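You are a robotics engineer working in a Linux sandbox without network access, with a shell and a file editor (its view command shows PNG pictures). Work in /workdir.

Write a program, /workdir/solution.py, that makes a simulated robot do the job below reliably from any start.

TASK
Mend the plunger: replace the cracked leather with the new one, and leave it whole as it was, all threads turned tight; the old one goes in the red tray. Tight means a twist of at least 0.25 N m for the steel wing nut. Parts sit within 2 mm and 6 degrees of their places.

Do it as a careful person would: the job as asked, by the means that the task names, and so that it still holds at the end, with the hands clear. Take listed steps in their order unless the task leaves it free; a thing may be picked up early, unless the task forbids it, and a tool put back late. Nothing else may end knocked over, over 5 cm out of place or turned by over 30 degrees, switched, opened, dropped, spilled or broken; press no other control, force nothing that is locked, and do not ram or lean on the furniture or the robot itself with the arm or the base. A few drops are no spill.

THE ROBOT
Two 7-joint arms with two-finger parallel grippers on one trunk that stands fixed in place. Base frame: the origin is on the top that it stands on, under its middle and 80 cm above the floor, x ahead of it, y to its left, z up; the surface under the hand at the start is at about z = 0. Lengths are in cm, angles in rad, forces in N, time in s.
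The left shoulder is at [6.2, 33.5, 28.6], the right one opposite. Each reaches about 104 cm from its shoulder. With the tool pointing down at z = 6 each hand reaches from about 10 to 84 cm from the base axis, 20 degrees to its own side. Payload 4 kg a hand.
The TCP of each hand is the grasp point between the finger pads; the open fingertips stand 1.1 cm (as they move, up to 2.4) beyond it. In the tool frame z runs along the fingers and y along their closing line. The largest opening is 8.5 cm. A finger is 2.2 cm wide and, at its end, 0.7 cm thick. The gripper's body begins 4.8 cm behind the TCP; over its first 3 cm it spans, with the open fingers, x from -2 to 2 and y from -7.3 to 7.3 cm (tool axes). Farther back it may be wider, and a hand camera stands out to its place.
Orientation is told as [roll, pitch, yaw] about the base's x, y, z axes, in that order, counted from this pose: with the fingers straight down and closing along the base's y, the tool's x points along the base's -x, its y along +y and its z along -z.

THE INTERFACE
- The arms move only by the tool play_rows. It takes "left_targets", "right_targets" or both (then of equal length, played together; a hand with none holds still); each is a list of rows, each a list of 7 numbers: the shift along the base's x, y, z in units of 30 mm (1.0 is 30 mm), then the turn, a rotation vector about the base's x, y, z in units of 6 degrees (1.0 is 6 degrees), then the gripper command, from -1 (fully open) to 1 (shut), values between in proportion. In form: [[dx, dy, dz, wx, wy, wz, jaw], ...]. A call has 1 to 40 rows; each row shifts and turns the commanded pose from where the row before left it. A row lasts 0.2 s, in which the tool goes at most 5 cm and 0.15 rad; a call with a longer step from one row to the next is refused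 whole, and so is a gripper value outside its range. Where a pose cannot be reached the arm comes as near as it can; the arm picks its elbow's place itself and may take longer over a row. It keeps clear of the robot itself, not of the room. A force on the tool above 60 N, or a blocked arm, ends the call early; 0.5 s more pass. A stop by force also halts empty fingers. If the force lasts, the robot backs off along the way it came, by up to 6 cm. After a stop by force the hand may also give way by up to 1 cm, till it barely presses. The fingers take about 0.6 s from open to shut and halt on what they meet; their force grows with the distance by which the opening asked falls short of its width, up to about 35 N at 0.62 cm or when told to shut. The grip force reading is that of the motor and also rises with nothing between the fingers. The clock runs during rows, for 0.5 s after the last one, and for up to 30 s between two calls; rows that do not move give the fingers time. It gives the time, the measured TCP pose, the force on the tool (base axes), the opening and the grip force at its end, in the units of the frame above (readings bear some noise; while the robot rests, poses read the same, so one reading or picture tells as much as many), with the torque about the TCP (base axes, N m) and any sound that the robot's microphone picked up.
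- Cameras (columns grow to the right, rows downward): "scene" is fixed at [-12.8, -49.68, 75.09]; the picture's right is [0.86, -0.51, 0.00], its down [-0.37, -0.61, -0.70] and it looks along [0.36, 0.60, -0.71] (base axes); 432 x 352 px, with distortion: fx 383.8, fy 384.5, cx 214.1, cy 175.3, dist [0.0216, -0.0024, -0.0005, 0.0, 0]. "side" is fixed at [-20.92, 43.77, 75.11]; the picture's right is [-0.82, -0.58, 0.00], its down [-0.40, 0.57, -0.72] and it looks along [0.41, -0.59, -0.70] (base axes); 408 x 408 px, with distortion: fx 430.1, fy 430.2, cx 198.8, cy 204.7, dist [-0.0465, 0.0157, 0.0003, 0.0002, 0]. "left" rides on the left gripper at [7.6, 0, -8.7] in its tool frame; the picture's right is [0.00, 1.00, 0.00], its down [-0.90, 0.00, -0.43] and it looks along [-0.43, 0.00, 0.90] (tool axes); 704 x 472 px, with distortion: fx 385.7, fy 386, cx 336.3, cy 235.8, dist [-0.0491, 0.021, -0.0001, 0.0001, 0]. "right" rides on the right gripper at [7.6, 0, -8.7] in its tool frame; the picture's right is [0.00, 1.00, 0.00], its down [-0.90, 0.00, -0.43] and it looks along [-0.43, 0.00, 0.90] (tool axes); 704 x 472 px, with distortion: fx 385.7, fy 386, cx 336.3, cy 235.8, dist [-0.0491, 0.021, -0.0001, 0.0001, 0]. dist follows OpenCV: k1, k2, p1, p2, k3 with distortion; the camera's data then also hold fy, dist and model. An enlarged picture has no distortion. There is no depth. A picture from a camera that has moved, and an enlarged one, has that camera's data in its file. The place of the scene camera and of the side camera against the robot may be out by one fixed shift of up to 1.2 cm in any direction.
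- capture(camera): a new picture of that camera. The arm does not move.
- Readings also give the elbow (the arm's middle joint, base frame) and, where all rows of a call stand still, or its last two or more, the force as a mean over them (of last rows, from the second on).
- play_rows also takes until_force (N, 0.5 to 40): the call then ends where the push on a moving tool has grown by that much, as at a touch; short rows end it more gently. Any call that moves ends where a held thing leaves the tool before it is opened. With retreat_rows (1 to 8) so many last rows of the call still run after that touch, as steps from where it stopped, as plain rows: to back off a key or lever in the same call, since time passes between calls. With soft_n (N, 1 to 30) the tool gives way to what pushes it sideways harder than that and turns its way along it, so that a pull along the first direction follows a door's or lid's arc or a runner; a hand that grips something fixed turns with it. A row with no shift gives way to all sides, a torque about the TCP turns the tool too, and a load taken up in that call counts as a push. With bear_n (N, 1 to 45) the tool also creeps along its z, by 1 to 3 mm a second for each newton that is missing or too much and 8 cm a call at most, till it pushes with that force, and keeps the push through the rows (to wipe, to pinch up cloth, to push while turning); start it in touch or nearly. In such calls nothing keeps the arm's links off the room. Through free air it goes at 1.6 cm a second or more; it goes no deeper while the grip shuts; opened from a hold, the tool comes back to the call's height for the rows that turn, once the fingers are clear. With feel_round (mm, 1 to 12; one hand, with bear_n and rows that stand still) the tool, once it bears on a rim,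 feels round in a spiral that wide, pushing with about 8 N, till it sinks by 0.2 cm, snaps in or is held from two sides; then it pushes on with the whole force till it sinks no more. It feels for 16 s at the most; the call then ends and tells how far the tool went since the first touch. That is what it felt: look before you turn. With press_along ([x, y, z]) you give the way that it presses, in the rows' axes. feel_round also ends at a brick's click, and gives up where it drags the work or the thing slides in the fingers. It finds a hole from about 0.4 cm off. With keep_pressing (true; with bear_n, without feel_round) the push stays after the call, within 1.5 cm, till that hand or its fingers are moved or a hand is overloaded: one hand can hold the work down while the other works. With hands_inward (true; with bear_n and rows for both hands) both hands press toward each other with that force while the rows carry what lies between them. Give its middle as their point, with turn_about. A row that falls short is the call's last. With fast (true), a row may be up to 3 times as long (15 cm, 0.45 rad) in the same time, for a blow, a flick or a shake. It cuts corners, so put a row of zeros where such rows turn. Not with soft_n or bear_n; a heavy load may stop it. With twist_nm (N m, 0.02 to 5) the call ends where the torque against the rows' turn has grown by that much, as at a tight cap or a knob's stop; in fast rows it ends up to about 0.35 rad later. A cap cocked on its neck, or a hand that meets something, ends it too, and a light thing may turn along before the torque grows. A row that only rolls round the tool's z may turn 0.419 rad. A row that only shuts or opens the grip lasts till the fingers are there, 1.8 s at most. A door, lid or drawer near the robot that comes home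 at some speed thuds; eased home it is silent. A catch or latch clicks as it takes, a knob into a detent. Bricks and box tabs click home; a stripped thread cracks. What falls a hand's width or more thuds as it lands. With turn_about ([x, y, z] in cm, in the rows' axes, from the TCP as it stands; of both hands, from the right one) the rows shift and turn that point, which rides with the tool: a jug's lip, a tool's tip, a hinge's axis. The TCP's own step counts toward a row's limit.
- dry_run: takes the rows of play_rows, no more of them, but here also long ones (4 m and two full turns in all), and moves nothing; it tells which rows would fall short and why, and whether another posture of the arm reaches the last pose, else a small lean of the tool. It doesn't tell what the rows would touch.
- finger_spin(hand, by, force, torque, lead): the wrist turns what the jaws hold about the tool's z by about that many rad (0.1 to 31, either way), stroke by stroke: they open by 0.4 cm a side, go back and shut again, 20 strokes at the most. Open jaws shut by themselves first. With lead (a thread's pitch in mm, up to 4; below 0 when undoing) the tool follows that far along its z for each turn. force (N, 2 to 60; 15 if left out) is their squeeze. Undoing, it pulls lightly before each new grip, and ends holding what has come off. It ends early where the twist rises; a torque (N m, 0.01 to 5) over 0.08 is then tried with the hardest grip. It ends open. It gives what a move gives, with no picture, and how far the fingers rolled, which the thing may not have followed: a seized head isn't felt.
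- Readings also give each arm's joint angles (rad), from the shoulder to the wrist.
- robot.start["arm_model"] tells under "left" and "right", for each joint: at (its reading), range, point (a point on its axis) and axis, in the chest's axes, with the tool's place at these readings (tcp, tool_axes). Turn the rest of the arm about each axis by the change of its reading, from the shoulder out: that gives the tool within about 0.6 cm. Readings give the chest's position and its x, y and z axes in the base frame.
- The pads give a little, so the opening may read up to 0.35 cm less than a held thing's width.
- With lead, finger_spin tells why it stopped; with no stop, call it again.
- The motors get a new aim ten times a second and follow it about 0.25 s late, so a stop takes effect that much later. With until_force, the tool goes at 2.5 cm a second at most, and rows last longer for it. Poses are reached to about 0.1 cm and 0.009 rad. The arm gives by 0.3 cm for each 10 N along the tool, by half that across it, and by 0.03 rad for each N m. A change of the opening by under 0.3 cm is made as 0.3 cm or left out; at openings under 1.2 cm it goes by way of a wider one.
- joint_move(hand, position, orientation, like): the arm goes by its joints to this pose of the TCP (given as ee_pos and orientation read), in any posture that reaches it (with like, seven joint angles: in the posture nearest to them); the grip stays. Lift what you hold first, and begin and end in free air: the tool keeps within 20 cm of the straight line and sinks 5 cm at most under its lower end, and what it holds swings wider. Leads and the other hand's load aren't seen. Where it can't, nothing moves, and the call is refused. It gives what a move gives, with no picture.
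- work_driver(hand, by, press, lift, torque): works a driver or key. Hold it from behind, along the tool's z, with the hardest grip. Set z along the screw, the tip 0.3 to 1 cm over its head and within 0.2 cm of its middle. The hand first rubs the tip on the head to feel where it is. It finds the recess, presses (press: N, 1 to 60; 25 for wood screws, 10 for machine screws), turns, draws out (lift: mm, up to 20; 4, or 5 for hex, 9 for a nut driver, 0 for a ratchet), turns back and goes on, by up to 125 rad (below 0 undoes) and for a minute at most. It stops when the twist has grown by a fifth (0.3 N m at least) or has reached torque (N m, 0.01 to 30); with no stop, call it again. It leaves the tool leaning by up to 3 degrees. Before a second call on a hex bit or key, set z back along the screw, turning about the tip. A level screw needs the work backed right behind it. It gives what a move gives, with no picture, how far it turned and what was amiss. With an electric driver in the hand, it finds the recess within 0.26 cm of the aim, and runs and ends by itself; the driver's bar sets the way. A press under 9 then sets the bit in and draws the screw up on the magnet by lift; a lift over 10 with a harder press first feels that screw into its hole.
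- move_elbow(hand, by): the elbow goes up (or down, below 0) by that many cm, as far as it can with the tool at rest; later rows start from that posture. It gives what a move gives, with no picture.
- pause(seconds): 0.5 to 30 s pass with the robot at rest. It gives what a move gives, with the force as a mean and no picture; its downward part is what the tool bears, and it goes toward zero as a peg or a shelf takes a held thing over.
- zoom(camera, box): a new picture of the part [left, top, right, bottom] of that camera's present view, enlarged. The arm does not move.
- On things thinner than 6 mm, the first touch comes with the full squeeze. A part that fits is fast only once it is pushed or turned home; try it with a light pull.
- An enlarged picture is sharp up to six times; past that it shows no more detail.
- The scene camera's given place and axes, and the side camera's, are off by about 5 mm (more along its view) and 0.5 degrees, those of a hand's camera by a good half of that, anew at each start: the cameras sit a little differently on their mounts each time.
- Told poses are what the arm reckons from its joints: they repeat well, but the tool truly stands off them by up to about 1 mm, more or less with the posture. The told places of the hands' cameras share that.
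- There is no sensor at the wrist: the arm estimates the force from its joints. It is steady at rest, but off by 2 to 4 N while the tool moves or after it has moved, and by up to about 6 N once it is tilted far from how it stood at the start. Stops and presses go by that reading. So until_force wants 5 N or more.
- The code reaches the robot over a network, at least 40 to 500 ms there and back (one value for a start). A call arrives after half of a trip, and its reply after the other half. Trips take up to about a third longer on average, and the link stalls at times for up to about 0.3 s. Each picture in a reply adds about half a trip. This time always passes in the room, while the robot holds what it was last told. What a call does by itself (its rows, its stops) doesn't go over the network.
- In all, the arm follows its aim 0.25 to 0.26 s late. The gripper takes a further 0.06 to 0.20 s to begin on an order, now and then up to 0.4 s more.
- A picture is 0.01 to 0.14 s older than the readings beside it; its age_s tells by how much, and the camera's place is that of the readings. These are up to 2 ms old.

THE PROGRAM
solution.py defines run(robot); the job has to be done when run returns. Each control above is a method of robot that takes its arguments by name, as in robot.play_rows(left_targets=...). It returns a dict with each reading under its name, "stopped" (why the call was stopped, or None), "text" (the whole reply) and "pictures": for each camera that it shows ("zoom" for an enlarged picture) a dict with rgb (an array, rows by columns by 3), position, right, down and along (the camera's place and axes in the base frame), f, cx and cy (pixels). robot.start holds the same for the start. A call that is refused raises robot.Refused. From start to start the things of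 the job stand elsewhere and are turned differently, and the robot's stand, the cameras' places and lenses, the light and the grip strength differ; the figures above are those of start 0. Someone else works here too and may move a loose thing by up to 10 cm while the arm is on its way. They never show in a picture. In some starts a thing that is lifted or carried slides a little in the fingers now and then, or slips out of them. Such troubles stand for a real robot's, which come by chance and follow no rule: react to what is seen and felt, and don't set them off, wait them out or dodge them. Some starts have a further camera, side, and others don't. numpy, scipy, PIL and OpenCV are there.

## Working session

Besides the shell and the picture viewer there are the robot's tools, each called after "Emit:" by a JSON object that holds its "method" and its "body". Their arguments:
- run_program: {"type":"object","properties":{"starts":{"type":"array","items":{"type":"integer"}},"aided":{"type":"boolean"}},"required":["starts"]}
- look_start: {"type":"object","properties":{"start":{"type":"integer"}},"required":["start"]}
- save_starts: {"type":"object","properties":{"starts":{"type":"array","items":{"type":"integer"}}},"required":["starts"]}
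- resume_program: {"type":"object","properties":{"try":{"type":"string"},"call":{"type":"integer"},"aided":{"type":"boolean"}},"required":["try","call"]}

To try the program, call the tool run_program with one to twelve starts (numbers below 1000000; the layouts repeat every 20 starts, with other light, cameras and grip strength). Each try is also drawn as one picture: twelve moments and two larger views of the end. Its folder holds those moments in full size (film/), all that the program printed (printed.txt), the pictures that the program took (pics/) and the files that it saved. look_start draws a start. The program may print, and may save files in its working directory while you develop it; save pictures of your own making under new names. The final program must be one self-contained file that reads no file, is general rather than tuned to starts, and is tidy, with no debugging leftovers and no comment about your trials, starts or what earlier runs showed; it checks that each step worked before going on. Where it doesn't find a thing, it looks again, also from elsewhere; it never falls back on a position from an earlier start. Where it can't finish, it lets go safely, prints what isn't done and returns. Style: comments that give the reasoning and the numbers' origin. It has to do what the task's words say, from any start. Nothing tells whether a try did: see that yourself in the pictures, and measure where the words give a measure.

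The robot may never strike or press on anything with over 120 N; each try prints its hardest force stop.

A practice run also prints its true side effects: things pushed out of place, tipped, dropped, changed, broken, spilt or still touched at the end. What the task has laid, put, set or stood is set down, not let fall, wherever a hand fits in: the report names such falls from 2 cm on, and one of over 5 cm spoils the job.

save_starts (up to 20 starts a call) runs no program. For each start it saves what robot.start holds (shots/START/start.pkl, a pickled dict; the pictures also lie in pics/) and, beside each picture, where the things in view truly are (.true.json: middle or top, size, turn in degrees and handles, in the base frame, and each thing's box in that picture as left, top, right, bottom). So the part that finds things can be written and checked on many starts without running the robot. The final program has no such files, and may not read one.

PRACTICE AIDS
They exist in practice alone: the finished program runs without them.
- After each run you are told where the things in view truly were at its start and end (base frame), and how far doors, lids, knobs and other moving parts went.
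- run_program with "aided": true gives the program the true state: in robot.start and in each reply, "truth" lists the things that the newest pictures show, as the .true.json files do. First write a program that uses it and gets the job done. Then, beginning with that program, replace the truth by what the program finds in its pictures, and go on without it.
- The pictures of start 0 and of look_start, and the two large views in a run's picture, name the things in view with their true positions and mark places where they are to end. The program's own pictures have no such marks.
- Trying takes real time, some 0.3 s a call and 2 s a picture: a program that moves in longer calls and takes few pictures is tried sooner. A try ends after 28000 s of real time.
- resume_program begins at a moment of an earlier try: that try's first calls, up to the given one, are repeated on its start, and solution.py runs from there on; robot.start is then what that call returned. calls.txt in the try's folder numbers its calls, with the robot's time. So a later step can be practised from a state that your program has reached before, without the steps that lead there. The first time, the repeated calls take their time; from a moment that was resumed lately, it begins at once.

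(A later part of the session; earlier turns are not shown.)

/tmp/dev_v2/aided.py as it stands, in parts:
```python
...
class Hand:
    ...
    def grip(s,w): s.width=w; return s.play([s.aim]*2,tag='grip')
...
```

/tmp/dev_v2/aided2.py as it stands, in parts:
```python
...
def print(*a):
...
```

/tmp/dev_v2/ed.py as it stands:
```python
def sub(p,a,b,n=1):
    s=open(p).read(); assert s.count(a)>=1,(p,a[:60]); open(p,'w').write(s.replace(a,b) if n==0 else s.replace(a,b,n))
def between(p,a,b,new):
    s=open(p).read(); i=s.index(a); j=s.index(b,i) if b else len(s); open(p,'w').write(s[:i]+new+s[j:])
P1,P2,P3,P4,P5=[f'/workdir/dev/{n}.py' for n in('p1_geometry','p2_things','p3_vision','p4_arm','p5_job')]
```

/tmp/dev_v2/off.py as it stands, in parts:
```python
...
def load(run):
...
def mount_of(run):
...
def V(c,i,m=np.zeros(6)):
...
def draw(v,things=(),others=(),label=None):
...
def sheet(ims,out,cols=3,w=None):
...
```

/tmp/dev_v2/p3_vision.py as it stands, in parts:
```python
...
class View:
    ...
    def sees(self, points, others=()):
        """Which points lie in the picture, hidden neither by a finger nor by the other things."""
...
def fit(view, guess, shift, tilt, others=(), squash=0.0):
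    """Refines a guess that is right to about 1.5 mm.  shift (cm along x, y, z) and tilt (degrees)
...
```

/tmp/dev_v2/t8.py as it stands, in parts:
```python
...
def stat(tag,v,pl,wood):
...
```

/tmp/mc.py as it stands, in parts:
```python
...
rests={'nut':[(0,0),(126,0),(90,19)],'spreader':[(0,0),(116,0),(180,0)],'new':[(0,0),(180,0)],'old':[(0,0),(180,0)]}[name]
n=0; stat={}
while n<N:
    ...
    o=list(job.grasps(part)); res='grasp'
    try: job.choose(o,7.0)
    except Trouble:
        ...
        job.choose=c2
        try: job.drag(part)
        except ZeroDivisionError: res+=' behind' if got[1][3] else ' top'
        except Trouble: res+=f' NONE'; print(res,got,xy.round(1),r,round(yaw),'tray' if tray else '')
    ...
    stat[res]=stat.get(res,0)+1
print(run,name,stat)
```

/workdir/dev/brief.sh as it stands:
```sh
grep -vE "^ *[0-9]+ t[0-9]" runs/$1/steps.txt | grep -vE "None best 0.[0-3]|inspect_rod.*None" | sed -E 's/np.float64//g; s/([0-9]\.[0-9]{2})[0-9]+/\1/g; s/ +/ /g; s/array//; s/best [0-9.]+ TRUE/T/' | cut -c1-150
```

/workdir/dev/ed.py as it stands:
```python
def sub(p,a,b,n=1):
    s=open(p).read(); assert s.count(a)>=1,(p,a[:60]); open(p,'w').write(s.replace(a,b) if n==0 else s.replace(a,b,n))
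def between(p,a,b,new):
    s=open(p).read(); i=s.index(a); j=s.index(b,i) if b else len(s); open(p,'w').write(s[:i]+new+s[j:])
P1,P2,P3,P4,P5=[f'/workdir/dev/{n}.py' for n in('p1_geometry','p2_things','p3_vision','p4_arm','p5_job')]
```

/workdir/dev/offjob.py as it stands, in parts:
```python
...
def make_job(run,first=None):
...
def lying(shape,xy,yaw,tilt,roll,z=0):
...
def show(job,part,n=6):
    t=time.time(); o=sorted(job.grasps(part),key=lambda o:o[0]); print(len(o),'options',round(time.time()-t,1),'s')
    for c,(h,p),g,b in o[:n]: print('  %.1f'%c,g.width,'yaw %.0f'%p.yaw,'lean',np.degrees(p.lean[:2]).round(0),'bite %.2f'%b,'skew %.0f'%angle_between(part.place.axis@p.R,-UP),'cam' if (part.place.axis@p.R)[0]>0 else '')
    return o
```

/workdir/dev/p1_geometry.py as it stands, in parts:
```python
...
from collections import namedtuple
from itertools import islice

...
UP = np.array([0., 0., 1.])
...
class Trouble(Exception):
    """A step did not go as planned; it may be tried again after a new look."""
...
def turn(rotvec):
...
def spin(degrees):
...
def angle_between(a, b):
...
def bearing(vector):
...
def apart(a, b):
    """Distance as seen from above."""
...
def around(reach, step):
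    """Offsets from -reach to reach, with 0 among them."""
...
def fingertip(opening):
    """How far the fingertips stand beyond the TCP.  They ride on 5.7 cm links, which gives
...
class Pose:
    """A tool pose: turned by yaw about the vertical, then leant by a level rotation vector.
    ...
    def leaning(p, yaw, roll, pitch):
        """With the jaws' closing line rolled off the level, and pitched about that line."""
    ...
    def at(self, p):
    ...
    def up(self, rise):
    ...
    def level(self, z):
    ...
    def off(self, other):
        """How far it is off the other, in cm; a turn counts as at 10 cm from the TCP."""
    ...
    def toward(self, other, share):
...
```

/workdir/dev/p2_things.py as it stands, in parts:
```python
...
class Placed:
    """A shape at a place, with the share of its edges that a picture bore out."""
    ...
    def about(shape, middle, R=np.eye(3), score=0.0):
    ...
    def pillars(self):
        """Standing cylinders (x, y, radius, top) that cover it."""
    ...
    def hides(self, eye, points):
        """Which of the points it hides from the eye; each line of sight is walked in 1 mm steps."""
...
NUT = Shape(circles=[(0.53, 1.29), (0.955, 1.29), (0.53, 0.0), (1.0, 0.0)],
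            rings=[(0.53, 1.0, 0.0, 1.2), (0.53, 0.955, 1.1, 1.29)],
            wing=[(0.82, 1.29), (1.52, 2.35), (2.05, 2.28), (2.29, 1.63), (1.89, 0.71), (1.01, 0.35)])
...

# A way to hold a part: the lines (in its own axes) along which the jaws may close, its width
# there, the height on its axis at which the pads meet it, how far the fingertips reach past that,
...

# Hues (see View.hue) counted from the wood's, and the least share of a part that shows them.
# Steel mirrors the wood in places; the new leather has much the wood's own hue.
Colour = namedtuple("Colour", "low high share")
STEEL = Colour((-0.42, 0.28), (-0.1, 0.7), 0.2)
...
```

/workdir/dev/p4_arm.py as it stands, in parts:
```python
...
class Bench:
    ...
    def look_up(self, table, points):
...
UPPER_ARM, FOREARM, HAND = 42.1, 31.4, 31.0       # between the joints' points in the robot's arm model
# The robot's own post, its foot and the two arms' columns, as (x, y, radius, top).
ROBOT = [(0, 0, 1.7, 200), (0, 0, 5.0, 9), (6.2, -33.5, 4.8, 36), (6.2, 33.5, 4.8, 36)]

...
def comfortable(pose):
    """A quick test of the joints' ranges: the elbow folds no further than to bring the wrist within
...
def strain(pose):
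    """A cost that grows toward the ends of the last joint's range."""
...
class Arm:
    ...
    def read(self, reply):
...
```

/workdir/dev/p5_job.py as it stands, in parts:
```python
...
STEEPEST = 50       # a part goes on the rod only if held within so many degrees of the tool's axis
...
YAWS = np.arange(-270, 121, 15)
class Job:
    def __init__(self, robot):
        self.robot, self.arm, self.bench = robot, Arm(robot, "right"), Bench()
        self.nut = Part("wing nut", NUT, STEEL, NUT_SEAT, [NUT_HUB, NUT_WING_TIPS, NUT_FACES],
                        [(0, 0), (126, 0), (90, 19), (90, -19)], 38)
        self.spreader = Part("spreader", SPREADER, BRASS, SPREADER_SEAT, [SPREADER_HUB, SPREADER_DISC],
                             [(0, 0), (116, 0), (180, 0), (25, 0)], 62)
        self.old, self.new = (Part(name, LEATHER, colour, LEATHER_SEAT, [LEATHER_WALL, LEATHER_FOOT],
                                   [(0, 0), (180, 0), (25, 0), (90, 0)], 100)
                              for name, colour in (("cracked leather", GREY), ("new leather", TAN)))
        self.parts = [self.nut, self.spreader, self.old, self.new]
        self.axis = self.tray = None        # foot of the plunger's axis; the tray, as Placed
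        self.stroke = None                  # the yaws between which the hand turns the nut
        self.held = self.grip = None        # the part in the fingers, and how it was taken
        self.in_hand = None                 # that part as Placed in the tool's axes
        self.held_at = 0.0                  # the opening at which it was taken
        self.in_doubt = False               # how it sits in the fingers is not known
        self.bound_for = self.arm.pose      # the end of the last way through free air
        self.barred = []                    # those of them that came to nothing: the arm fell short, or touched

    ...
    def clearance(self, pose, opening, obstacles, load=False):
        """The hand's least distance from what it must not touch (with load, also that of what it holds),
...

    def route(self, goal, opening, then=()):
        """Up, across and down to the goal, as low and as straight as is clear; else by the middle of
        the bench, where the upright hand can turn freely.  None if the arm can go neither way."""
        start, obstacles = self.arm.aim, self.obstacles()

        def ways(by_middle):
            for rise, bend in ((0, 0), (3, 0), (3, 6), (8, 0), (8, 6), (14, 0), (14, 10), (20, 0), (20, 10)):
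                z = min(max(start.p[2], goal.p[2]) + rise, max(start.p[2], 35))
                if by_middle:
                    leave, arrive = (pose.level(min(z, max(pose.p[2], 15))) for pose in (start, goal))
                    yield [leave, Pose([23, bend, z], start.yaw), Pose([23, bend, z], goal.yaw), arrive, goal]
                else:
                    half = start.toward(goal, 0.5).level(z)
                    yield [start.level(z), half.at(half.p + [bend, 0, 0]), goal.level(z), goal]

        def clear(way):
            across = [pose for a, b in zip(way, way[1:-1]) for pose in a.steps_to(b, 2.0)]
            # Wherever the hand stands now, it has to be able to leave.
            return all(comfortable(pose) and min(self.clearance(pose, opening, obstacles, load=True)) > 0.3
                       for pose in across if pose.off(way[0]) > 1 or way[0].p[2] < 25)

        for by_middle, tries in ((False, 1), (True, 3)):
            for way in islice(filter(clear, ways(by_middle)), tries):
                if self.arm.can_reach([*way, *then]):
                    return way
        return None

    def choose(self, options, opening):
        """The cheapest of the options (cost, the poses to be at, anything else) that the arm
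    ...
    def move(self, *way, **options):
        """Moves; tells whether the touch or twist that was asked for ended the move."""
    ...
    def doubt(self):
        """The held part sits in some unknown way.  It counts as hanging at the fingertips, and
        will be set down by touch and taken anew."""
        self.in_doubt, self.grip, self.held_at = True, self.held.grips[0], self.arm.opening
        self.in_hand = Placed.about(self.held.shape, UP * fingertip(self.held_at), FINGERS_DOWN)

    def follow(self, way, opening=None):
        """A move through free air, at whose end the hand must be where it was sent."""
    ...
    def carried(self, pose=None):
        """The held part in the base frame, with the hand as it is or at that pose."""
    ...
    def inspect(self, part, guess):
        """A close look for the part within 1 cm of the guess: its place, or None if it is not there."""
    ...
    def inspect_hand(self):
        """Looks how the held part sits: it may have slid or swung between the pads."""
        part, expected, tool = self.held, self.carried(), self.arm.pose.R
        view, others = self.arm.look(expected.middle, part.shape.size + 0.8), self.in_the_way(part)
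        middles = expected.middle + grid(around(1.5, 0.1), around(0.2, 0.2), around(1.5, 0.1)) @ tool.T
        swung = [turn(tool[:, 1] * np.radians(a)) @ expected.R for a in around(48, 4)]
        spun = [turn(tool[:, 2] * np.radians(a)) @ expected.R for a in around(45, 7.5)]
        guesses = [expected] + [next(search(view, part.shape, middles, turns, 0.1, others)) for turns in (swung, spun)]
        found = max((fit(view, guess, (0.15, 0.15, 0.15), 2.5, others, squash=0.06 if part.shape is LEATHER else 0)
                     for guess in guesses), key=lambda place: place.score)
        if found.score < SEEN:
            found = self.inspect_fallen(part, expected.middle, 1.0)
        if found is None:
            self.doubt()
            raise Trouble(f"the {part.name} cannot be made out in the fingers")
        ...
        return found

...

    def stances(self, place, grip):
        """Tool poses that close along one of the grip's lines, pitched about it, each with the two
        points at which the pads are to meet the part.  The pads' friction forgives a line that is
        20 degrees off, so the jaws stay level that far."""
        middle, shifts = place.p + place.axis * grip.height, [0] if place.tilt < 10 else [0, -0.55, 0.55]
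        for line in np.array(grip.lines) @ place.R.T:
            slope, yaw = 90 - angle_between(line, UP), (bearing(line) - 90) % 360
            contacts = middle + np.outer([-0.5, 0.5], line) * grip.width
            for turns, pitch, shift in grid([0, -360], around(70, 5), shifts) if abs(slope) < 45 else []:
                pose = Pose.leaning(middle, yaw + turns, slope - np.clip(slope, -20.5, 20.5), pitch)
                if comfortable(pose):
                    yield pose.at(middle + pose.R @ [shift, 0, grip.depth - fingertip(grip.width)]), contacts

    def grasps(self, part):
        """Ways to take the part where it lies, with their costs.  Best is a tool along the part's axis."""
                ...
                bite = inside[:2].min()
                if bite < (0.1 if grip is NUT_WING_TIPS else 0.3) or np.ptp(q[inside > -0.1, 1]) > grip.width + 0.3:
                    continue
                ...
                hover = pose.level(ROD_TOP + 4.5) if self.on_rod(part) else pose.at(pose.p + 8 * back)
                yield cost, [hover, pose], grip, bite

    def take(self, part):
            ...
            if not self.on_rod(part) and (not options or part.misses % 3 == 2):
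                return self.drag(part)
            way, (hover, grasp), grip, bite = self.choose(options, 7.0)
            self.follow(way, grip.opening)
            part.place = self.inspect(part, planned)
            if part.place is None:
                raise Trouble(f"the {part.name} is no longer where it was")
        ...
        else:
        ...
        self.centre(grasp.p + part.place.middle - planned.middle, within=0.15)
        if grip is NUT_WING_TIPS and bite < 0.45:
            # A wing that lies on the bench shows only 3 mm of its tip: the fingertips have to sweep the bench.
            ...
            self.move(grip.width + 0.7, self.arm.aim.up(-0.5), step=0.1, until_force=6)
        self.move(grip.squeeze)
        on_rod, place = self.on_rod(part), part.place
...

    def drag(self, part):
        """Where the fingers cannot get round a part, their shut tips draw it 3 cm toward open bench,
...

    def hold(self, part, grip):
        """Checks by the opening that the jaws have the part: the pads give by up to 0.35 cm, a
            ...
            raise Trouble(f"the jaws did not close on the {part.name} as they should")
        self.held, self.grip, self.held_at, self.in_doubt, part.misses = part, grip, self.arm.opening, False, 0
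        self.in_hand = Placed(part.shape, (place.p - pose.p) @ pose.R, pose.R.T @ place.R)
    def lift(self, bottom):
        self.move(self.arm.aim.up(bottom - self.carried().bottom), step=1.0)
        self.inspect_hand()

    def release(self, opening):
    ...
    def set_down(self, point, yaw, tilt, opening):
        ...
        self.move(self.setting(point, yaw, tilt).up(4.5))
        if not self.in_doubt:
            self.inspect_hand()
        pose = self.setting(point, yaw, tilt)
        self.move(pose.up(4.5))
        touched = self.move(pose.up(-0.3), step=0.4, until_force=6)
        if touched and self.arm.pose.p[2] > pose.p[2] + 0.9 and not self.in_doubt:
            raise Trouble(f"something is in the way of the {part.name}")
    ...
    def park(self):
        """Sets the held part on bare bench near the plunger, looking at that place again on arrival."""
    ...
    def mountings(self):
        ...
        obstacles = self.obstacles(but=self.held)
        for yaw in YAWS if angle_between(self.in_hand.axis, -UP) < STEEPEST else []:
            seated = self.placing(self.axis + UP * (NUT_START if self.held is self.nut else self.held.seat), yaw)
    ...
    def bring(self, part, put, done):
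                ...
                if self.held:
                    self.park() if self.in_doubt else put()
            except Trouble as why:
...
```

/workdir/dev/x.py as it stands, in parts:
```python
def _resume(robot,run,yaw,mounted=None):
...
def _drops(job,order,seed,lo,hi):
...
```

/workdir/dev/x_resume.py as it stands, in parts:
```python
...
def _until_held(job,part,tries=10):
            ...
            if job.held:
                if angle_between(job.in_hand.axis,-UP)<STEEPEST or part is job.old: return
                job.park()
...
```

View /workdir/pics/m1.png

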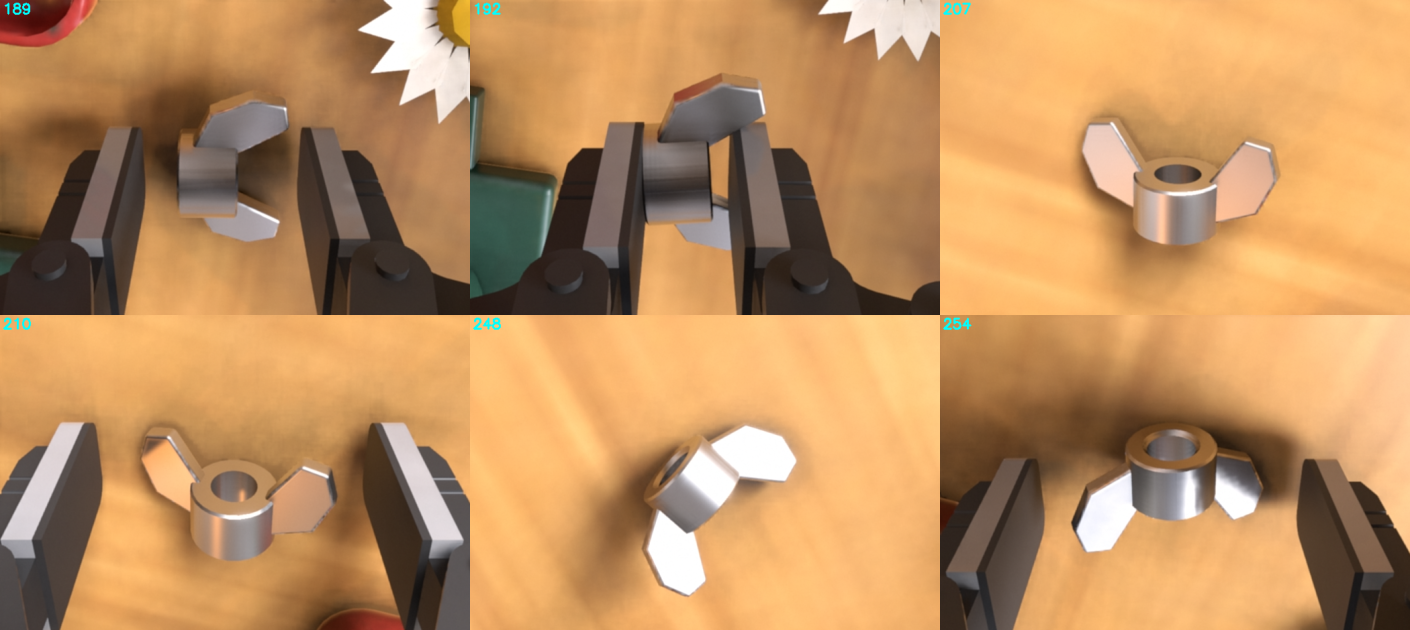

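```bash
cd /workdir; cp -r dev /tmp/dev_bak1; python - <<'E'
exec(open('dev/ed.py').read())
between(P2,'# A way to hold a part:','\n\n# Hues (see','''# A way to hold a part: its pinches (the point between the pads and the line along which they close,
# in the part's axes), its width there, how far the fingertips reach past that point, the height that
# they must stay above, and the openings to come in with and to ask for.
Grip = namedtuple("Grip", "pinches width depth shoulder opening squeeze")


def across(height, bearings=range(0, 180, 15)):
    return [(UP * height, spin(a)[:, 0]) for a in bearings]


# The pads' friction on the nut carries only about 0.3 N m.  Held across its hub, the wings
# come up against the fingers' edges, which carry well over 1 N m.  Opened to 5.6 cm, the
# fingers clear the 4.6 cm wings all round.
NUT_HUB = Grip(across(0.8, [90, 75, 105]), 2.0, 0.5, None, 5.6, 0.0)
NUT_WING_TIPS = Grip(across(1.6, [0]), 4.6, 1.0, None, 6.2, 0.0)
# A nut on its side has one wing flat on the bench and one raised, whose inner and outer edges are nearly parallel.
NUT_WING = Grip([([side * 1.69, 0, 1.61], [side * 0.879, 0, -0.477]) for side in (1, -1)], 1.15, 0.45, None, 2.6, 0.0)
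NUT_FACES = Grip([(UP * 0.85, UP)], 1.7, 0.6, None, 3.6, 0.0)
SPREADER_HUB = Grip(across(2.3), 2.6, 0.8, 1.05, 4.5, 0.0)
SPREADER_DISC = Grip(across(0.55), 4.8, 0.6, None, 6.4, 0.0)
# Asked for 4.8 cm, the jaws hold a leather with about 18 N and press it only slightly oval.
LEATHER_WALL = Grip(across(1.15), 5.7, 0.7, None, 7.0, 4.8)
LEATHER_FOOT = LEATHER_WALL._replace(pinches=across(0.7))       # for one that lies on its rim
''')
sub(P5,'[NUT_HUB, NUT_WING_TIPS, NUT_FACES]','[NUT_HUB, NUT_WING, NUT_WING_TIPS, NUT_FACES]')
between(P5,'    def stances(self','    def grasps(','''    def stances(self, place, grip):
        """Tool poses that close along one of the grip's lines, pitched about it, each with the two points at
        which the pads are to meet the part.  A part that lies may have to be taken with the pads' corners."""
        shifts = [0] if place.tilt < 10 else [0, -0.62, 0.62]
        for middle, line in np.array(grip.pinches) @ place.R.T:
            contacts = place.p + middle + np.outer([-0.5, 0.5], line) * grip.width
            slope, yaw = 90 - angle_between(line, UP), (bearing(line) - 90) % 180
            for halves, pitch in product(range(-2, 1), around(70, 5)) if abs(slope) < 45 else []:
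                way_round = np.sign(spin(yaw + 180 * halves)[:, 1] @ line)
                pose = Pose.leaning(place.p + middle, yaw + 180 * halves, way_round * slope, pitch)
                for shift in shifts if comfortable(pose) else []:
                    yield pose.at(pose.p + pose.R @ [shift, 0, grip.depth - fingertip(grip.width)]), contacts

''')
sub(P1,'from itertools import islice','from itertools import islice, product')
sub(P5,'if bite < (0.1 if grip is NUT_WING_TIPS else 0.3) or','if bite < 0.3 or')
sub(P5,"yield cost, [hover, pose], grip, bite","yield cost, [hover, pose], grip")
sub(P5,"way, (hover, grasp), grip, bite = self","way, (hover, grasp), grip = self")
between(P5,'        if grip is NUT_WING_TIPS and bite','        self.move(grip.squeeze)','')
sub(P5,'''        for yaw in YAWS if angle_between(self.in_hand.axis, -UP) < STEEPEST else []:''','''        firm = self.grip is not NUT_WING        # a push on the rod would turn the nut in that grip
        for yaw in YAWS if firm and angle_between(self.in_hand.axis, -UP) < STEEPEST else []:''')
between(P5,'    def drag(self','    def hold(','''    def nudge(self, part):
        """Where the fingers cannot get round a part, their shut tips push it to where there is more room."""
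        place, obstacles, options = part.place, self.obstacles(but=part), []
        dice = np.random.default_rng(part.misses)
        for heading, length in product(range(0, 360, 30), (2.5, 5)):
            ahead = spin(heading)[:, 0]
            rooms = [self.room_at(place.middle + ahead * step, obstacles) for step in np.linspace(0, length, 6)]
            if min(rooms) < min(rooms[0] - 0.3, place.shape.size) or rooms[-1] < min(rooms[0] + 0.3, 4):
                continue
            # The tips are 2.2 x 1.4 cm, so they come down with their middle 1.5 cm behind the part.
            tips, push = place.middle - ahead * (((place.middle - place.points) @ ahead).max() + 1.5), ahead * (length + 0.6)
            for yaw, pitch in product(YAWS[::2], around(60, 20)):
                pose = Pose.leaning(tips, yaw, 0, pitch)
                pose = pose.at(tips - fingertip(0.0) * pose.R[:, 2])
                pose = pose.up(place.bottom + 0.3 - pose.tips(0.0)[:, 2].min())
                room, to_clutter = np.min([self.clearance(pose.at(pose.p + share * push), 0.0, obstacles)
                                           for share in np.linspace(0, 1, 6)], axis=0) if comfortable(pose) else (0, 0)
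                if room > 0.1:
                    cost = abs(pitch) / 20 + strain(pose) - min(rooms[-1], 6) - min(room, 1.5) \\
                        - 3 * min(to_clutter, 1.0) + part.misses * dice.random()
                    options.append((cost, [pose.up(8), pose, pose.at(pose.p + push)]))
        way, (hover, pose, end) = self.choose(options, 0.0)
        self.follow(way, 0.0)
        part.place, part.fell, part.misses = None, True, part.misses + 1
        self.move(pose.up(4.5))
        if self.move(pose, step=0.4, until_force=6) and self.arm.pose.p[2] > pose.p[2] + 0.3:
            self.barred.append(hover)
            raise Trouble(f"the fingers came down on something beside the {part.name}")
        self.move(end, step=0.4, until_force=12)
        self.move(self.arm.aim.toward(pose, 0.2).up(0.5), self.arm.aim.level(17))

''')
sub(P5,'return self.drag(part)','return self.nudge(part)')
sub(P5,'''    def route(self, goal''','''    def room_at(self, point, obstacles):
        """How far that point of the bench is from the nearest obstacle."""
        pillars, *tables = obstacles
        return min((apart(pillars[:, :3], point) - pillars[:, 2]).min(), *(self.bench.look_up(t, point) for t in tables))

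    def route(self, goal''')
sub('/workdir/dev/offjob.py','for c,(h,p),g,b in o[:n]','for c,(h,p),g in o[:n]')
sub('/workdir/dev/offjob.py',"'bite %.2f'%b,","")
s=open('/tmp/mc.py').read().replace('job.drag','job.nudge').replace("res+=' behind' if got[1][3] else ' top'","res+=' ok'").replace("try: job.choose(o,7.0)","try:\n        w,(h,p),g=job.choose(o,7.0); res+=f' {r} w{g.width} skew{int(angle_between(P.axis@p.R,-UP)//15*15) if name==\"nut\" else 0}'").replace("print(run,name,stat)","print(run,name,sorted(stat.items()))")
open('/tmp/mc.py','w').write(s)
E
python - <<'E'
exec(open('/workdir/dev/offjob.py').read())
job=make_job('030_start24')
for r in ((90,19),(126,0),(180,0),(0,0)):
  for yaw in (0,100,200):
    job.nut.place=lying(NUT,(21,6),yaw,*r); job.nut.fell=True; print(r,yaw,end=' '); show(job,job.nut,2)
E
for r in 030_start62 030_start24; do timeout 550 python /tmp/mc.py $r nut 1 80 > /tmp/mc_nut$r 2>&1 & done; wait; cat /tmp/mc_nut*
```

```text
(90, 19) 0 32 options 0.5 s
  -0.5 1.15 yaw -56 lean [34.  2.] skew 56 
  -0.1 1.15 yaw -55 lean [38.  5.] skew 52 
(90, 19) 100 18 options 0.2 s
  2.9 1.15 yaw -140 lean [13. 11.] skew 82 cam
  3.5 1.15 yaw -139 lean [ 9. 15.] skew 77 cam
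(90, 19) 200 27 options 0.2 s
  -0.8 1.15 yaw -36 lean [-31. -14.] skew 56 cam
  -0.5 1.15 yaw -36 lean [-28.  -9.] skew 60 cam
(126, 0) 0 15 options 0.2 s
  15.0 4.6 yaw -90 lean [5. 0.] skew 121 
  15.6 4.6 yaw -90 lean [10.  0.] skew 116 
(126, 0) 100 30 options 0.3 s
  13.9 4.6 yaw -170 lean [-1.  5.] skew 121 cam
  14.0 4.6 yaw -170 lean [-2. 10.] skew 116 cam
(126, 0) 200 24 options 0.3 s
  16.9 4.6 yaw -70 lean [-9. -3.] skew 116 cam
  17.2 4.6 yaw -70 lean [-5. -2.] skew 121 cam
(180, 0) 0 212 options 1.0 s
  18.5 2.0 yaw 0 lean [  0. -15.] skew 165 cam
  18.7 2.0 yaw 0 lean [  0. -20.] skew 160 cam
(180, 0) 100 224 options 1.3 s
  19.7 2.0 yaw -95 lean [-20.   2.] skew 160 cam
  19.8 2.0 yaw -95 lean [-15.   1.] skew 165 cam
(180, 0) 200 186 options 0.7 s
  18.6 2.0 yaw -160 lean [-5. 14.] skew 165 cam
  19.1 2.0 yaw 20 lean [  5. -14.] skew 165 cam
(0, 0) 0 70 options 0.6 s
  -10.9 2.0 yaw 0 lean [0. 0.] skew 0 
  -10.9 2.0 yaw -180 lean [0. 0.] skew 0 
(0, 0) 100 76 options 0.4 s
  -9.9 2.0 yaw -95 lean [0. 0.] skew 0 
  -9.9 2.0 yaw -95 lean [ 5. -0.] skew 5 cam
(0, 0) 200 68 options 1.0 s
  -10.7 2.0 yaw -160 lean [0. 0.] skew 0 
  -10.5 2.0 yaw 20 lean [0. 0.] skew 0 
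drag NONE [0] [ 5.  -5.8] (126, 0) 94 
drag NONE [0] [8.9 7.2] (0, 0) 273 
drag NONE [0] [ 6.6 -5.5] (90, 19) 99 
drag NONE [0] [ 6.8 12.2] (90, 19) 308 
drag NONE [0] [ 6.6 -6.1] (0, 0) 89 
drag NONE [0] [ 5.6 -5.6] (126, 0) 204 
drag NONE [0] [ 4.  -6.3] (90, 19) 245 
drag NONE [0] [ 4.8 -4. ] (90, 19) 228 
030_start24 nut [('drag NONE', 8), ('drag ok', 12), ('grasp (0, 0) w1.15 skew15', 2), ('grasp (0, 0) w2.0 skew0', 12), ('grasp (0, 0) w4.6 skew0', 2), ('grasp (0, 0) w4.6 skew15', 1), ('grasp (0, 0) w4.6 skew30', 1), ('grasp (126, 0) w4.6 skew105', 4), ('grasp (126, 0) w4.6 skew120', 14), ('grasp (126, 0) w4.6 skew135', 1), ('grasp (126, 0) w4.6 skew75', 1), ('grasp (90, 19) w1.15 skew30', 2), ('grasp (90, 19) w1.15 skew45', 5), ('grasp (90, 19) w1.15 skew60', 3), ('grasp (90, 19) w1.15 skew75', 7), ('grasp (90, 19) w1.15 skew90', 1), ('grasp (90, 19) w1.7 skew90', 4)]
drag NONE [0] [ 5.6 -3.7] (90, 19) 249 
drag NONE [0] [11.3 -1.7] (90, 19) 189 
drag NONE [0] [ 5.2 -4.7] (0, 0) 259 
drag NONE [0] [ 4.  12.1] (0, 0) 273 
drag NONE [0] [ 6.  -4.1] (126, 0) 340 
drag NONE [0] [ 5.6 -5.3] (90, 19) 107 
drag NONE [0] [ 6.8 -4.6] (90, 19) 56 
drag NONE [0] [ 5.6 -4.8] (126, 0) 289 
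drag NONE [0] [ 4.9 -4.9] (126, 0) 4 
030_start62 nut [('drag NONE', 9), ('drag ok', 12), ('grasp (0, 0) w1.15 skew15', 2), ('grasp (0, 0) w1.15 skew30', 2), ('grasp (0, 0) w2.0 skew0', 12), ('grasp (0, 0) w4.6 skew0', 1), ('grasp (126, 0) w4.6 skew105', 3), ('grasp (126, 0) w4.6 skew120', 10), ('grasp (126, 0) w4.6 skew135', 1), ('grasp (126, 0) w4.6 skew75', 2), ('grasp (90, 19) w1.15 skew30', 1), ('grasp (90, 19) w1.15 skew45', 5), ('grasp (90, 19) w1.15 skew60', 8), ('grasp (90, 19) w1.15 skew75', 3), ('grasp (90, 19) w1.15 skew90', 2), ('grasp (90, 19) w1.7 skew90', 3), ('noroute-grasp ok', 4)]
```

```bash
cd /workdir; (cat dev/x_resume.py; cat <<'E'
def _run(robot):
    job=_resume(robot,'031_start53',-180,['new','spreader']); job.nut.fell=True
    _drops(job,['nut']*6,3,6,10)
E
) > dev/x.py; python dev/build.py dev dev/x.py
```

```text
(no output)
```

Emit:
{"method": "resume_program", "body": {"try": "runs/031_start53", "call": 288, "aided": true}}

```text
start 53: the program ran to its end; ended at 766 s after 69 calls; force stops 0; side effects: bucket nut is still touched; picture: runs/033_start53/film.png
truly, at the start (base frame, cm): new leather middle [14.8, -21.0, 0.9], turned -168.0 degrees; brass spreader middle [14.0, -7.0, 8.1], turned -90.0 degrees; steel wing nut middle [14.0, -7.0, 10.8], turned -90.0 degrees; cracked leather middle [14.0, -7.0, 7.1], turned -90.0 degrees; scrap tray top [12.5, 8.0, 0.4], turned -90.0 degrees; flower press crank middle [43.0, 1.0, 28.4], turned to 0.0 degrees (shut 0.0, open 1800.0); flower press platen middle [49.0, 1.0, 11.5], slid to 0.0 (shut 0.0, open 8.6); 200 gram weight middle [41.0, -50.0, 2.2], turned -90.0 degrees; 100 gram weight middle [41.0, -44.5, 1.8], turned -90.0 degrees; 50 gram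 weight middle [41.0, -39.0, 1.4], turned -90.0 degrees; 20 gram weight middle [41.0, -33.5, 1.0], turned -90.0 degrees; 20 gram weight middle [41.0, -28.0, 1.0], turned -90.0 degrees; olive soap cake middle [28.0, -34.0, 2.0], turned -98.0 degrees; daisy head middle [31.5, -0.5, 0.7], turned -10.0 degrees; daisy head middle [27.0, -8.5, 0.7], turned 30.0 degrees
truly, at the end (base frame, cm): new leather middle [14.0, -7.0, 7.1], turned 111.0 degrees; brass spreader middle [14.0, -6.9, 8.1], turned 179.0 degrees; steel wing nut middle [4.1, 19.0, 5.2], turned -80.0 degrees; cracked leather middle [12.6, 8.1, 1.3], turned -36.0 degrees; scrap tray top [12.4, 7.9, 0.4], turned -90.0 degrees; red tray middle [12.4, 7.9, 0.9], turned -90.0 degrees; daisy head middle [25.5, 4.5, 0.7], turned -50.0 degrees; daisy head middle [29.0, 11.0, 0.7], turned -90.0 degrees; nutcracker lever middle [53.8, 49.0, 20.8], turned to 0.0 degrees (shut 0.0, open 93.0); kernel dish middle [31.0, 30.0, 2.1], turned -90.0 degrees; daisy head middle [27.7, -11.8, 0.7], turned 21.0 degrees; walnut middle [46.0, 25.0, 1.4], turned 110.0 degrees; walnut middle [46.0, 32.0, 1.4], turned 70.0 degrees; flower press crank middle [43.0, 1.0, 28.4], turned to 0.0 degrees (shut 0.0, open 1800.0)
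truly, parts that move: flower press crank turns from 0 (shut) to 1800 (open) degrees: 0 at the start, 0 to 0 on the way, 0 at the end; flower press platen slides from 0 (shut) to 86 (open) mm: 0 at the start, 0 to 0 on the way, 0 at the end; nutcracker lever turns from 0 (shut) to 93 (open) degrees: 0 at the start, 0 to 0 on the way, 0 at the end
Trouble: the wing nut cannot be made out in the fingers
=== recovered nut in 37 calls
Traceback (most recent call last):
  File "solution.py", line 1589, in run
    try: _run(p)
         ~~~~^^^
  File "solution.py", line 1659, in _run
    _drops(job,['nut']*6,3,6,10)
    ~~~~~~^^^^^^^^^^^^^^^^^^^^^^
  File "solution.py", line 1641, in _drops
    _drop(job,part,job.axis+spin(rng.uniform(-70,100))@[rng.uniform(lo,hi),0,12.4])
    ~~~~~^^^^^^^^^^^^^^^^^^^^^^^^^^^^^^^^^^^^^^^^^^^^^^^^^^^^^^^^^^^^^^^^^^^^^^^^^^
  File "solution.py", line 1621, in _drop
    job.go(job.placing(np.array(where,float),job.arm.aim.yaw if yaw is None else yaw,tilt),job.arm.asked)
    ~~~~~~^^^^^^^^^^^^^^^^^^^^^^^^^^^^^^^^^^^^^^^^^^^^^^^^^^^^^^^^^^^^^^^^^^^^^^^^^^^^^^^^^^^^^^^^^^^^^^^
  File "solution.py", line 849, in go
    self.follow(self.route(goal, opening), opening)
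    ~~~~~~~~~~~^^^^^^^^^^^^^^^^^^^^^^^^^^^^^^^^^^^^
  File "solution.py", line 841, in follow
    raise Trouble("the hand finds no clear way there")
<run_path>.Trouble: the hand finds no clear way there
```

```bash
cd /workdir; sh dev/brief.sh 033_start53 | grep -v "fallen.*None T" | cut -c1-170 | head -32;  grep -B7 -A3 "Trouble: the wing" runs/033_start53/steps.txt | cut -c1-200 | head -26
```

```text
 plunger [14. -7.01 0. ] [0.29 0.07 0.13] [ 0.03 0.07 -0.46] (-180, 0)
3 fallen? wing nut [18.75 -7. 1. ] mid[18.75 -7.21 1.18] tilt 89.1 yaw 119 score 0.65 T [18.7, -7.2, 0.9] yaw -61.0 tilt 90
 chose of 10 yaw -30 lean [10. 17.] []
12 fallen? wing nut [ 19. -12.25 1. ] mid[ 18.88 -12.18 1. ] tilt 89.7 yaw 127 score 0.81 T [18.8, -12.3, 0.9] yaw -54.0 tilt 90
 chose of 2 yaw 10 lean [14. 22.] [1.15]
15 inspect wing nut mid[ 18.85 -12.18 0.99] tilt 90.3 yaw 126 score 0.75 T [18.8, -12.3, 0.9] yaw -54.0 tilt 90
18 inspect wing nut mid[ 18.81 -12.22 1. ] tilt 90.0 yaw 126 score 0.72 T [18.8, -12.3, 0.9] yaw -54.0 tilt 90
## Trouble: the wing nut cannot be made out in the fingers
=== dropped wing nut at [ 17.94 -12.73 12.4 ]
31 fallen? wing nut [22.5 -9.25 0.84] mid[22.41 -9.36 0.89] tilt 127.0 yaw 164 score 0.70 T [22.4, -9.4, 0.9] yaw -16.0 tilt 126
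 chose of 1 yaw 74 lean [-48. 13.] [4.6]
34 inspect wing nut mid[22.35 -9.37 0.85] tilt 127.1 yaw 165 score 0.63 T [22.4, -9.4, 0.9] yaw -16.0 tilt 126
37 inspect wing nut mid[22.36 -9.42 0.89] tilt 126.7 yaw 165 score 0.55 T [22.4, -9.4, 0.9] yaw -16.0 tilt 126
40 in hand wing nut mid[22.37 -9.49 4.69] tilt 126.7 yaw 165 score 0.60 tool [-0.48 0.02 2.16] skew 76.9 TRUE [22.4, -9.4, 4.9] yaw -16.0 tilt 126
41 dry right hand would fall short: row 12 (row 12: the arm would meet the robot's body; short by 3.3 cm and 0.15 rad; another posture of the arm reac
42 dry right hand would fall short: row 16, 17, 18, 19, 20, 21, 22, 23, 24 (row 16: the arm would meet the robot's body; short by 5.6 cm and 0.19 rad;
43 dry right hand would fall short: row 16, 17, 18, 19, 20, 21, 22, 23, 24 (row 16: the arm would meet the robot's body; short by 5.9 cm and 0.17 rad;
 chose of 1308 yaw 15 lean [ 12. -45.] [([ 5.25, 19.25, 0. ]), (15.0), (30.0)]
48 in hand wing nut mid[ 5.2 19.17 6.04] tilt 30.4 yaw 106 score 0.67 tool [-0.47 -0.02 2.09] skew 77.2 TRUE [5.1, 19.2, 6.1] yaw -73.0 tilt 29
52 fallen? wing nut [ 5.21 19.27 1.51] mid[ 3.99 18.98 1.21] tilt 0.4 yaw 100 score 0.79 T [4.0, 19.0, 1.2] yaw -80.0 tilt 0
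53 dry right hand would fall short: row 12, 13, 14, 15, 16, 17 (row 12: the arm would meet the other arm; short by 0.1 cm and 0.07 rad; another postur
54 dry right hand would fall short: row 16, 17, 18, 19, 20, 21 (row 16: the arm would meet the other arm; short by 1.8 cm and 0.0 rad; another posture
55 dry right hand would fall short: row 16, 17, 18, 19, 20, 21, 22, 23, 24 (row 16: the arm would meet the other arm; short by 1.9 cm and 0.0 rad; ano
56 dry right hand would fall short: row 16, 17, 18, 19, 20, 21, 22, 23, 24 (row 16: the arm would meet the other arm; short by 4.4 cm and 0.0 rad; ano
 chose of 82 yaw -80 lean [5. 1.] [2.0]
59 inspect wing nut mid[ 4. 19.04 1.21] tilt 0.5 yaw 100 score 0.77 T [4.0, 19.0, 1.2] yaw -80.0 tilt 0
62 inspect wing nut mid[ 3.98 19.03 1.2 ] tilt 0.6 yaw 100 score 0.69 T [4.0, 19.0, 1.2] yaw -80.0 tilt 0
65 in hand wing nut mid[ 4.04 19.05 5.22] tilt 1.9 yaw 100 score 0.75 tool [0.02 0. 1.55] skew 7.0 TRUE [4.1, 19.1, 5.2] yaw -80.0 tilt 0
## === recovered nut in 37 calls
66 dry right hand would fall short: row 2, 3, 4 (row 2: the arm would meet the other arm; short by 0.4 cm and 0.0 rad; another posture of the arm reac
67 dry right hand would fall short: row 2, 3, 4 (row 2: the arm would meet the other arm; short by 0.4 cm and 0.0 rad; another posture of the arm reac
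68 dry right hand would fall short: row 2, 3, 4 (row 2: the arm would meet the other arm; short by 0.4 cm and 0.0 rad; another posture of the arm reac
15    inspect wing nut mid[ 18.85 -12.18   0.99] tilt 90.3 yaw 126 score 0.75 best 0.75 TRUE [18.8, -12.3, 0.9] yaw -54.0 tilt 90
 16 t676.5 take n2 p[17.83, -13.06, 7.88] o[18. 19. 13.] F[1.1, 2.0, 0.5] Tz0.19 w2.59 g0.1   
 17 t679.1 take n9 p[17.74, -11.76, 3.58] o[18. 19. 13.] F[0.2, 0.7, 1.3] Tz0.25 w2.59 g0.0 {'until_force': 8}  
18    inspect wing nut mid[ 18.81 -12.22   1.  ] tilt 90.0 yaw 126 score 0.72 best 0.72 TRUE [18.8, -12.3, 0.9] yaw -54.0 tilt 90
 19 t681.0 take n1 p[17.69, -11.79, 3.59] o[18. 19. 13.] F[0.1, 0.4, 1.7] Tz0.09 w1.25 g36.2   
 20 t682.5 lift<take n4 p[17.73, -11.79, 7.61] o[18. 19. 13.] F[0.5, 1.3, -0.1] Tz0.28 w1.25 g35.8   
22    fallen? wing nut [ 18.85 -12.22   5.02] None best 0.41 TRUE [18.8, -12.2, 4.9] yaw -55.0 tilt 90
## Trouble: the wing nut cannot be made out in the fingers
 23 t690.0 recover n7 p[17.73, -11.77, 17.01] o[18. 19. 13.] F[0.6, 0.2, 0.1] Tz0.06 w1.25 g35.6   
 25 t692.5 go n7 p[17.91, -12.73, 16.06] o[ 0. -0. 10.] F[0.4, 1.0, 1.6] Tz0.08 w1.25 g36.0   
 26 t694.0  n1 p[17.94, -12.74, 16.02] o[ 0.  0. 10.] F[0.3, 1.0, 1.8] Tz0.02 w6.11 g0.0   ['heard: thud']
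```

```bash
cd /workdir; python - <<'E'
exec(open('dev/off.py').read().split("if __name__")[0])
c=load('033_start53'); ax,m=mount_of('033_start53')
v=V(c,18,m); R=spin(126)@turn(np.radians([90,0,0]))
best=max((fit(v,Placed.about(NUT,np.array([18.81,-12.22,1.]),spin(126)@turn(np.radians([a,0,0]))@spin(b)),(.1,.1,.1),3) for a in (90,-90) for b in (19,-19)),key=lambda f:f.score)
v2=V(c,21,m); e=Placed(NUT,best.p+v2.tool.p-v.tool.p,best.R)
facing=~e.hides(v2.eye,e.points); shown=facing&v2.sees(e.points); f=fit(v2,e,(.15,.15,.15),2.5); print(best.score,shown.sum()/facing.sum(),f.score)
sheet([draw(v,[best],label=18),draw(v2,[f],label=21)],'pics/m1.png',2,600)
E
```

```text
0.7014526644388965 0.3333333333333333 0.37820002962944077
```

View /workdir/pics/m1.png

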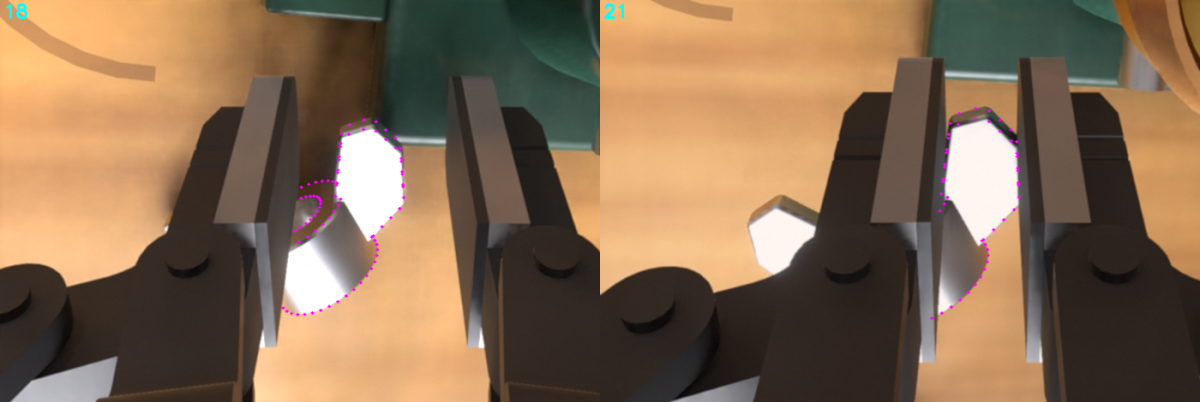

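```bash
cd /workdir; python - <<'E'
exec(open('dev/ed.py').read())
sub(P2,'''# they must stay above, and the openings to come in with and to ask for.
Grip = namedtuple("Grip", "pinches width depth shoulder opening squeeze")''','''# they must stay above, and the openings to come in with and to ask for.  In a blind grip the camera
# cannot make the part out: the opening alone tells that it is there, and it is set down by touch.
Grip = namedtuple("Grip", "pinches width depth shoulder opening squeeze blind", defaults=[False])''')
sub(P2,'''NUT_WING = Grip([([side * 1.69, 0, 1.61], [side * 0.879, 0, -0.477]) for side in (1, -1)], 1.15, 0.45, None, 2.6, 0.0)''','''NUT_WING = Grip([([side * 1.69, 0, 1.61], [side * 0.879, 0, -0.477]) for side in (1, -1)],
                1.2, 0.45, None, 2.6, 0.0, blind=True)''')
sub(P5,'''        self.in_doubt = False               # how it sits in the fingers is not known
''','')
sub(P5,'''        self.in_doubt, self.grip, self.held_at = True, self.held.grips[0], self.arm.opening
''','''        self.grip, self.held_at = self.held.grips[0]._replace(blind=True), self.arm.opening
''')
sub(P5,'''It counts as hanging at the fingertips, and
        will be set down by touch and taken anew."""''','''It counts as hanging at the fingertips."""''')
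sub(P5,'self.held, self.grip, self.held_at, self.in_doubt, part.misses = part, grip, self.arm.opening, False, 0','self.held, self.grip, self.held_at, part.misses = part, grip, self.arm.opening, 0')
sub(P5,'''        if not self.in_doubt:
            self.inspect_hand()
''','''        self.inspect_hand()
''')
sub(P5,'and not self.in_doubt:','and not self.grip.blind:')
sub(P5,'self.park() if self.in_doubt else put()','put()')
sub(P5,'''        part, expected, tool = self.held, self.carried(), self.arm.pose.R
''','''        part, expected, tool = self.held, self.carried(), self.arm.pose.R
        if self.grip.blind:
            return expected
''')
sub(P5,'''        firm = self.grip is not NUT_WING        # a push on the rod would turn the nut in that grip
        for yaw in YAWS if firm and angle''','''        for yaw in YAWS if not self.grip.blind and angle''')
sub(P5,'''        part.place = self.inspect(part, planned)
        if part.place is None or apart''','''        part.place = planned if grip.blind else self.inspect(part, planned)
        if part.place is None or apart''')
sub(P4,'''# The robot's own post, its foot and the two arms' columns, as (x, y, radius, top).
ROBOT = [(0, 0, 1.7, 200), (0, 0, 5.0, 9), (6.2, -33.5, 4.8, 36), (6.2, 33.5, 4.8, 36)]''','''# The robot's own post, its foot and the two arms' columns (with the 2 cm that the arm
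# keeps from them), as (x, y, radius, top).
ROBOT = [(0, 0, 1.7, 200), (0, 0, 5.0, 9), (6.2, -33.5, 6.8, 36), (6.2, 33.5, 6.8, 36)]''')
sub('/workdir/dev/x_resume.py','if angle_between(job.in_hand.axis,-UP)<STEEPEST or part','if angle_between(job.in_hand.axis,-UP)<STEEPEST and not job.grip.blind or part')
E
sed 's/^n=0; stat/part.grips=part.grips[:3]\nn=0; stat/' /tmp/mc.py > /tmp/mc2.py
for r in 030_start62 030_start24; do timeout 550 python /tmp/mc2.py $r nut 1 80 > /tmp/mc_nut$r 2>&1 & done; wait; cat /tmp/mc_nut* | cut -c1-100 | grep -v "^030" | tr '\n' ';' | sed 's/drag NONE//g'
```

```text
 [0] [ 5.  -5.8] (126, 0) 94 ; [0] [8.9 7.2] (0, 0) 273 ; [0] [ 6.6 -5.5] (90, 19) 99 ; [0] [ 6.8 12.2] (90, 19) 308 ; [0] [ 6.6 -6.1] (0, 0) 89 ; [0] [ 5.6 -5.6] (126, 0) 204 ; [0] [ 4.  -6.3] (90, 19) 245 ; [0] [ 4.8 -4. ] (90, 19) 228 ; [0] [ 5.6 -3.7] (90, 19) 249 ; [0] [11.3 -1.7] (90, 19) 189 ; [0] [ 5.2 -4.7] (0, 0) 259 ; [0] [ 4.  12.1] (0, 0) 273 ; [0] [ 6.  -4.1] (126, 0) 340 ; [0] [ 5.6 -5.3] (90, 19) 107 ; [0] [ 6.8 -4.6] (90, 19) 56 ; [0] [ 5.6 -4.8] (126, 0) 289 ; [0] [ 4.9 -4.9] (126, 0) 4 ;
```

```bash
cd /workdir; (cat dev/x_resume.py; cat <<'E'
def _run(robot):
    job=_resume(robot,'031_start53',-180,['new','spreader']); job.nut.fell=True
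    _drops(job,['nut']*9,4,5,9)
E
) > dev/x.py; python dev/build.py dev dev/x.py
```

```text
(no output)
```

Emit:
{"method": "resume_program", "body": {"try": "runs/031_start53", "call": 288, "aided": true}}

```text
start 53: the program ran to its end; ended at 1109 s after 391 calls; force stops 0; side effects: none; picture: runs/034_start53/film.png
truly, at the start (base frame, cm): new leather middle [14.8, -21.0, 0.9], turned -168.0 degrees; brass spreader middle [14.0, -7.0, 8.1], turned -90.0 degrees; steel wing nut middle [14.0, -7.0, 10.8], turned -90.0 degrees; cracked leather middle [14.0, -7.0, 7.1], turned -90.0 degrees; scrap tray top [12.5, 8.0, 0.4], turned -90.0 degrees; flower press crank middle [43.0, 1.0, 28.4], turned to 0.0 degrees (shut 0.0, open 1800.0); flower press platen middle [49.0, 1.0, 11.5], slid to 0.0 (shut 0.0, open 8.6); 200 gram weight middle [41.0, -50.0, 2.2], turned -90.0 degrees; 100 gram weight middle [41.0, -44.5, 1.8], turned -90.0 degrees; 50 gram weight middle [41.0, -39.0, 1.4], turned -90.0 degrees; 20 gram weight middle [41.0, -33.5, 1.0], turned -90.0 degrees; 20 gram weight middle [41.0, -28.0, 1.0], turned -90.0 degrees; olive soap cake middle [28.0, -34.0, 2.0], turned -98.0 degrees; daisy head middle [31.5, -0.5, 0.7], turned -10.0 degrees; daisy head middle [27.0, -8.5, 0.7], turned 30.0 degrees
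truly, at the end (base frame, cm): new leather middle [14.0, -7.0, 7.1], turned 111.0 degrees; brass spreader middle [14.0, -6.9, 8.1], turned 179.0 degrees; steel wing nut middle [6.4, 1.1, 0.9], turned -61.0 degrees; cracked leather middle [12.6, 8.3, 1.3], turned -36.0 degrees; scrap tray top [12.4, 8.4, 0.4], turned -89.0 degrees; nutcracker lever middle [53.8, 49.0, 20.8], turned to 0.0 degrees (shut 0.0, open 93.0); flower press crank middle [43.0, 1.0, 28.4], turned to 0.0 degrees (shut 0.0, open 1800.0); daisy head middle [27.7, -11.8, 0.7], turned 21.0 degrees; beeswax block middle [28.0, -23.0, 1.9], turned -80.0 degrees; daisy head middle [25.5, 4.5, 0.7], turned -50.0 degrees; red tray middle [12.4, 8.4, 0.9], turned -89.0 degrees; olive soap cake middle [28.0, -34.0, 2.0], turned -98.0 degrees; daisy head middle [29.0, 11.0, 0.7], turned -90.0 degrees; kernel dish middle [31.0, 30.0, 2.1], turned -90.0 degrees; flower press platen middle [49.0, 1.0, 11.5], slid to 0.0 (shut 0.0, open 8.6); walnut middle [46.0, 32.0, 1.4], turned 70.0 degrees
truly, parts that move: flower press crank turns from 0 (shut) to 1800 (open) degrees: 0 at the start, 0 to 0 on the way, 0 at the end; flower press platen slides from 0 (shut) to 86 (open) mm: 0 at the start, 0 to 0 on the way, 0 at the end; nutcracker lever turns from 0 (shut) to 93 (open) degrees: 0 at the start, 0 to 0 on the way, 0 at the end
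=== recovered nut in 47 calls
Trouble: the hand finds no clear way there
Trouble: the hand finds no clear way there
Trouble: the hand finds no clear way there
Trouble: the hand finds no clear way there
Trouble: the hand finds no clear way there
Trouble: the hand finds no clear way there
Trouble: the hand finds no clear way there
Trouble: the hand finds no clear way there
Trouble: the hand finds no clear way there
Trouble: the hand finds no clear way there
Traceback (most recent call last):
  File "solution.py", line 1590, in run
    try: _run(p)
         ~~~~^^^
  File "solution.py", line 1660, in _run
    _drops(job,['nut']*9,4,5,9)
    ~~~~~~^^^^^^^^^^^^^^^^^^^^^
  File "solution.py", line 1643, in _drops
    t0=len(_CALLS); _until_held(job,part); print('=== recovered',name,'in',len(_CALLS)-t0,'calls')
                    ~~~~~~~~~~~^^^^^^^^^^
  File "solution.py", line 1635, in _until_held
    raise GiveUp('test')
<run_path>.GiveUp: test
```

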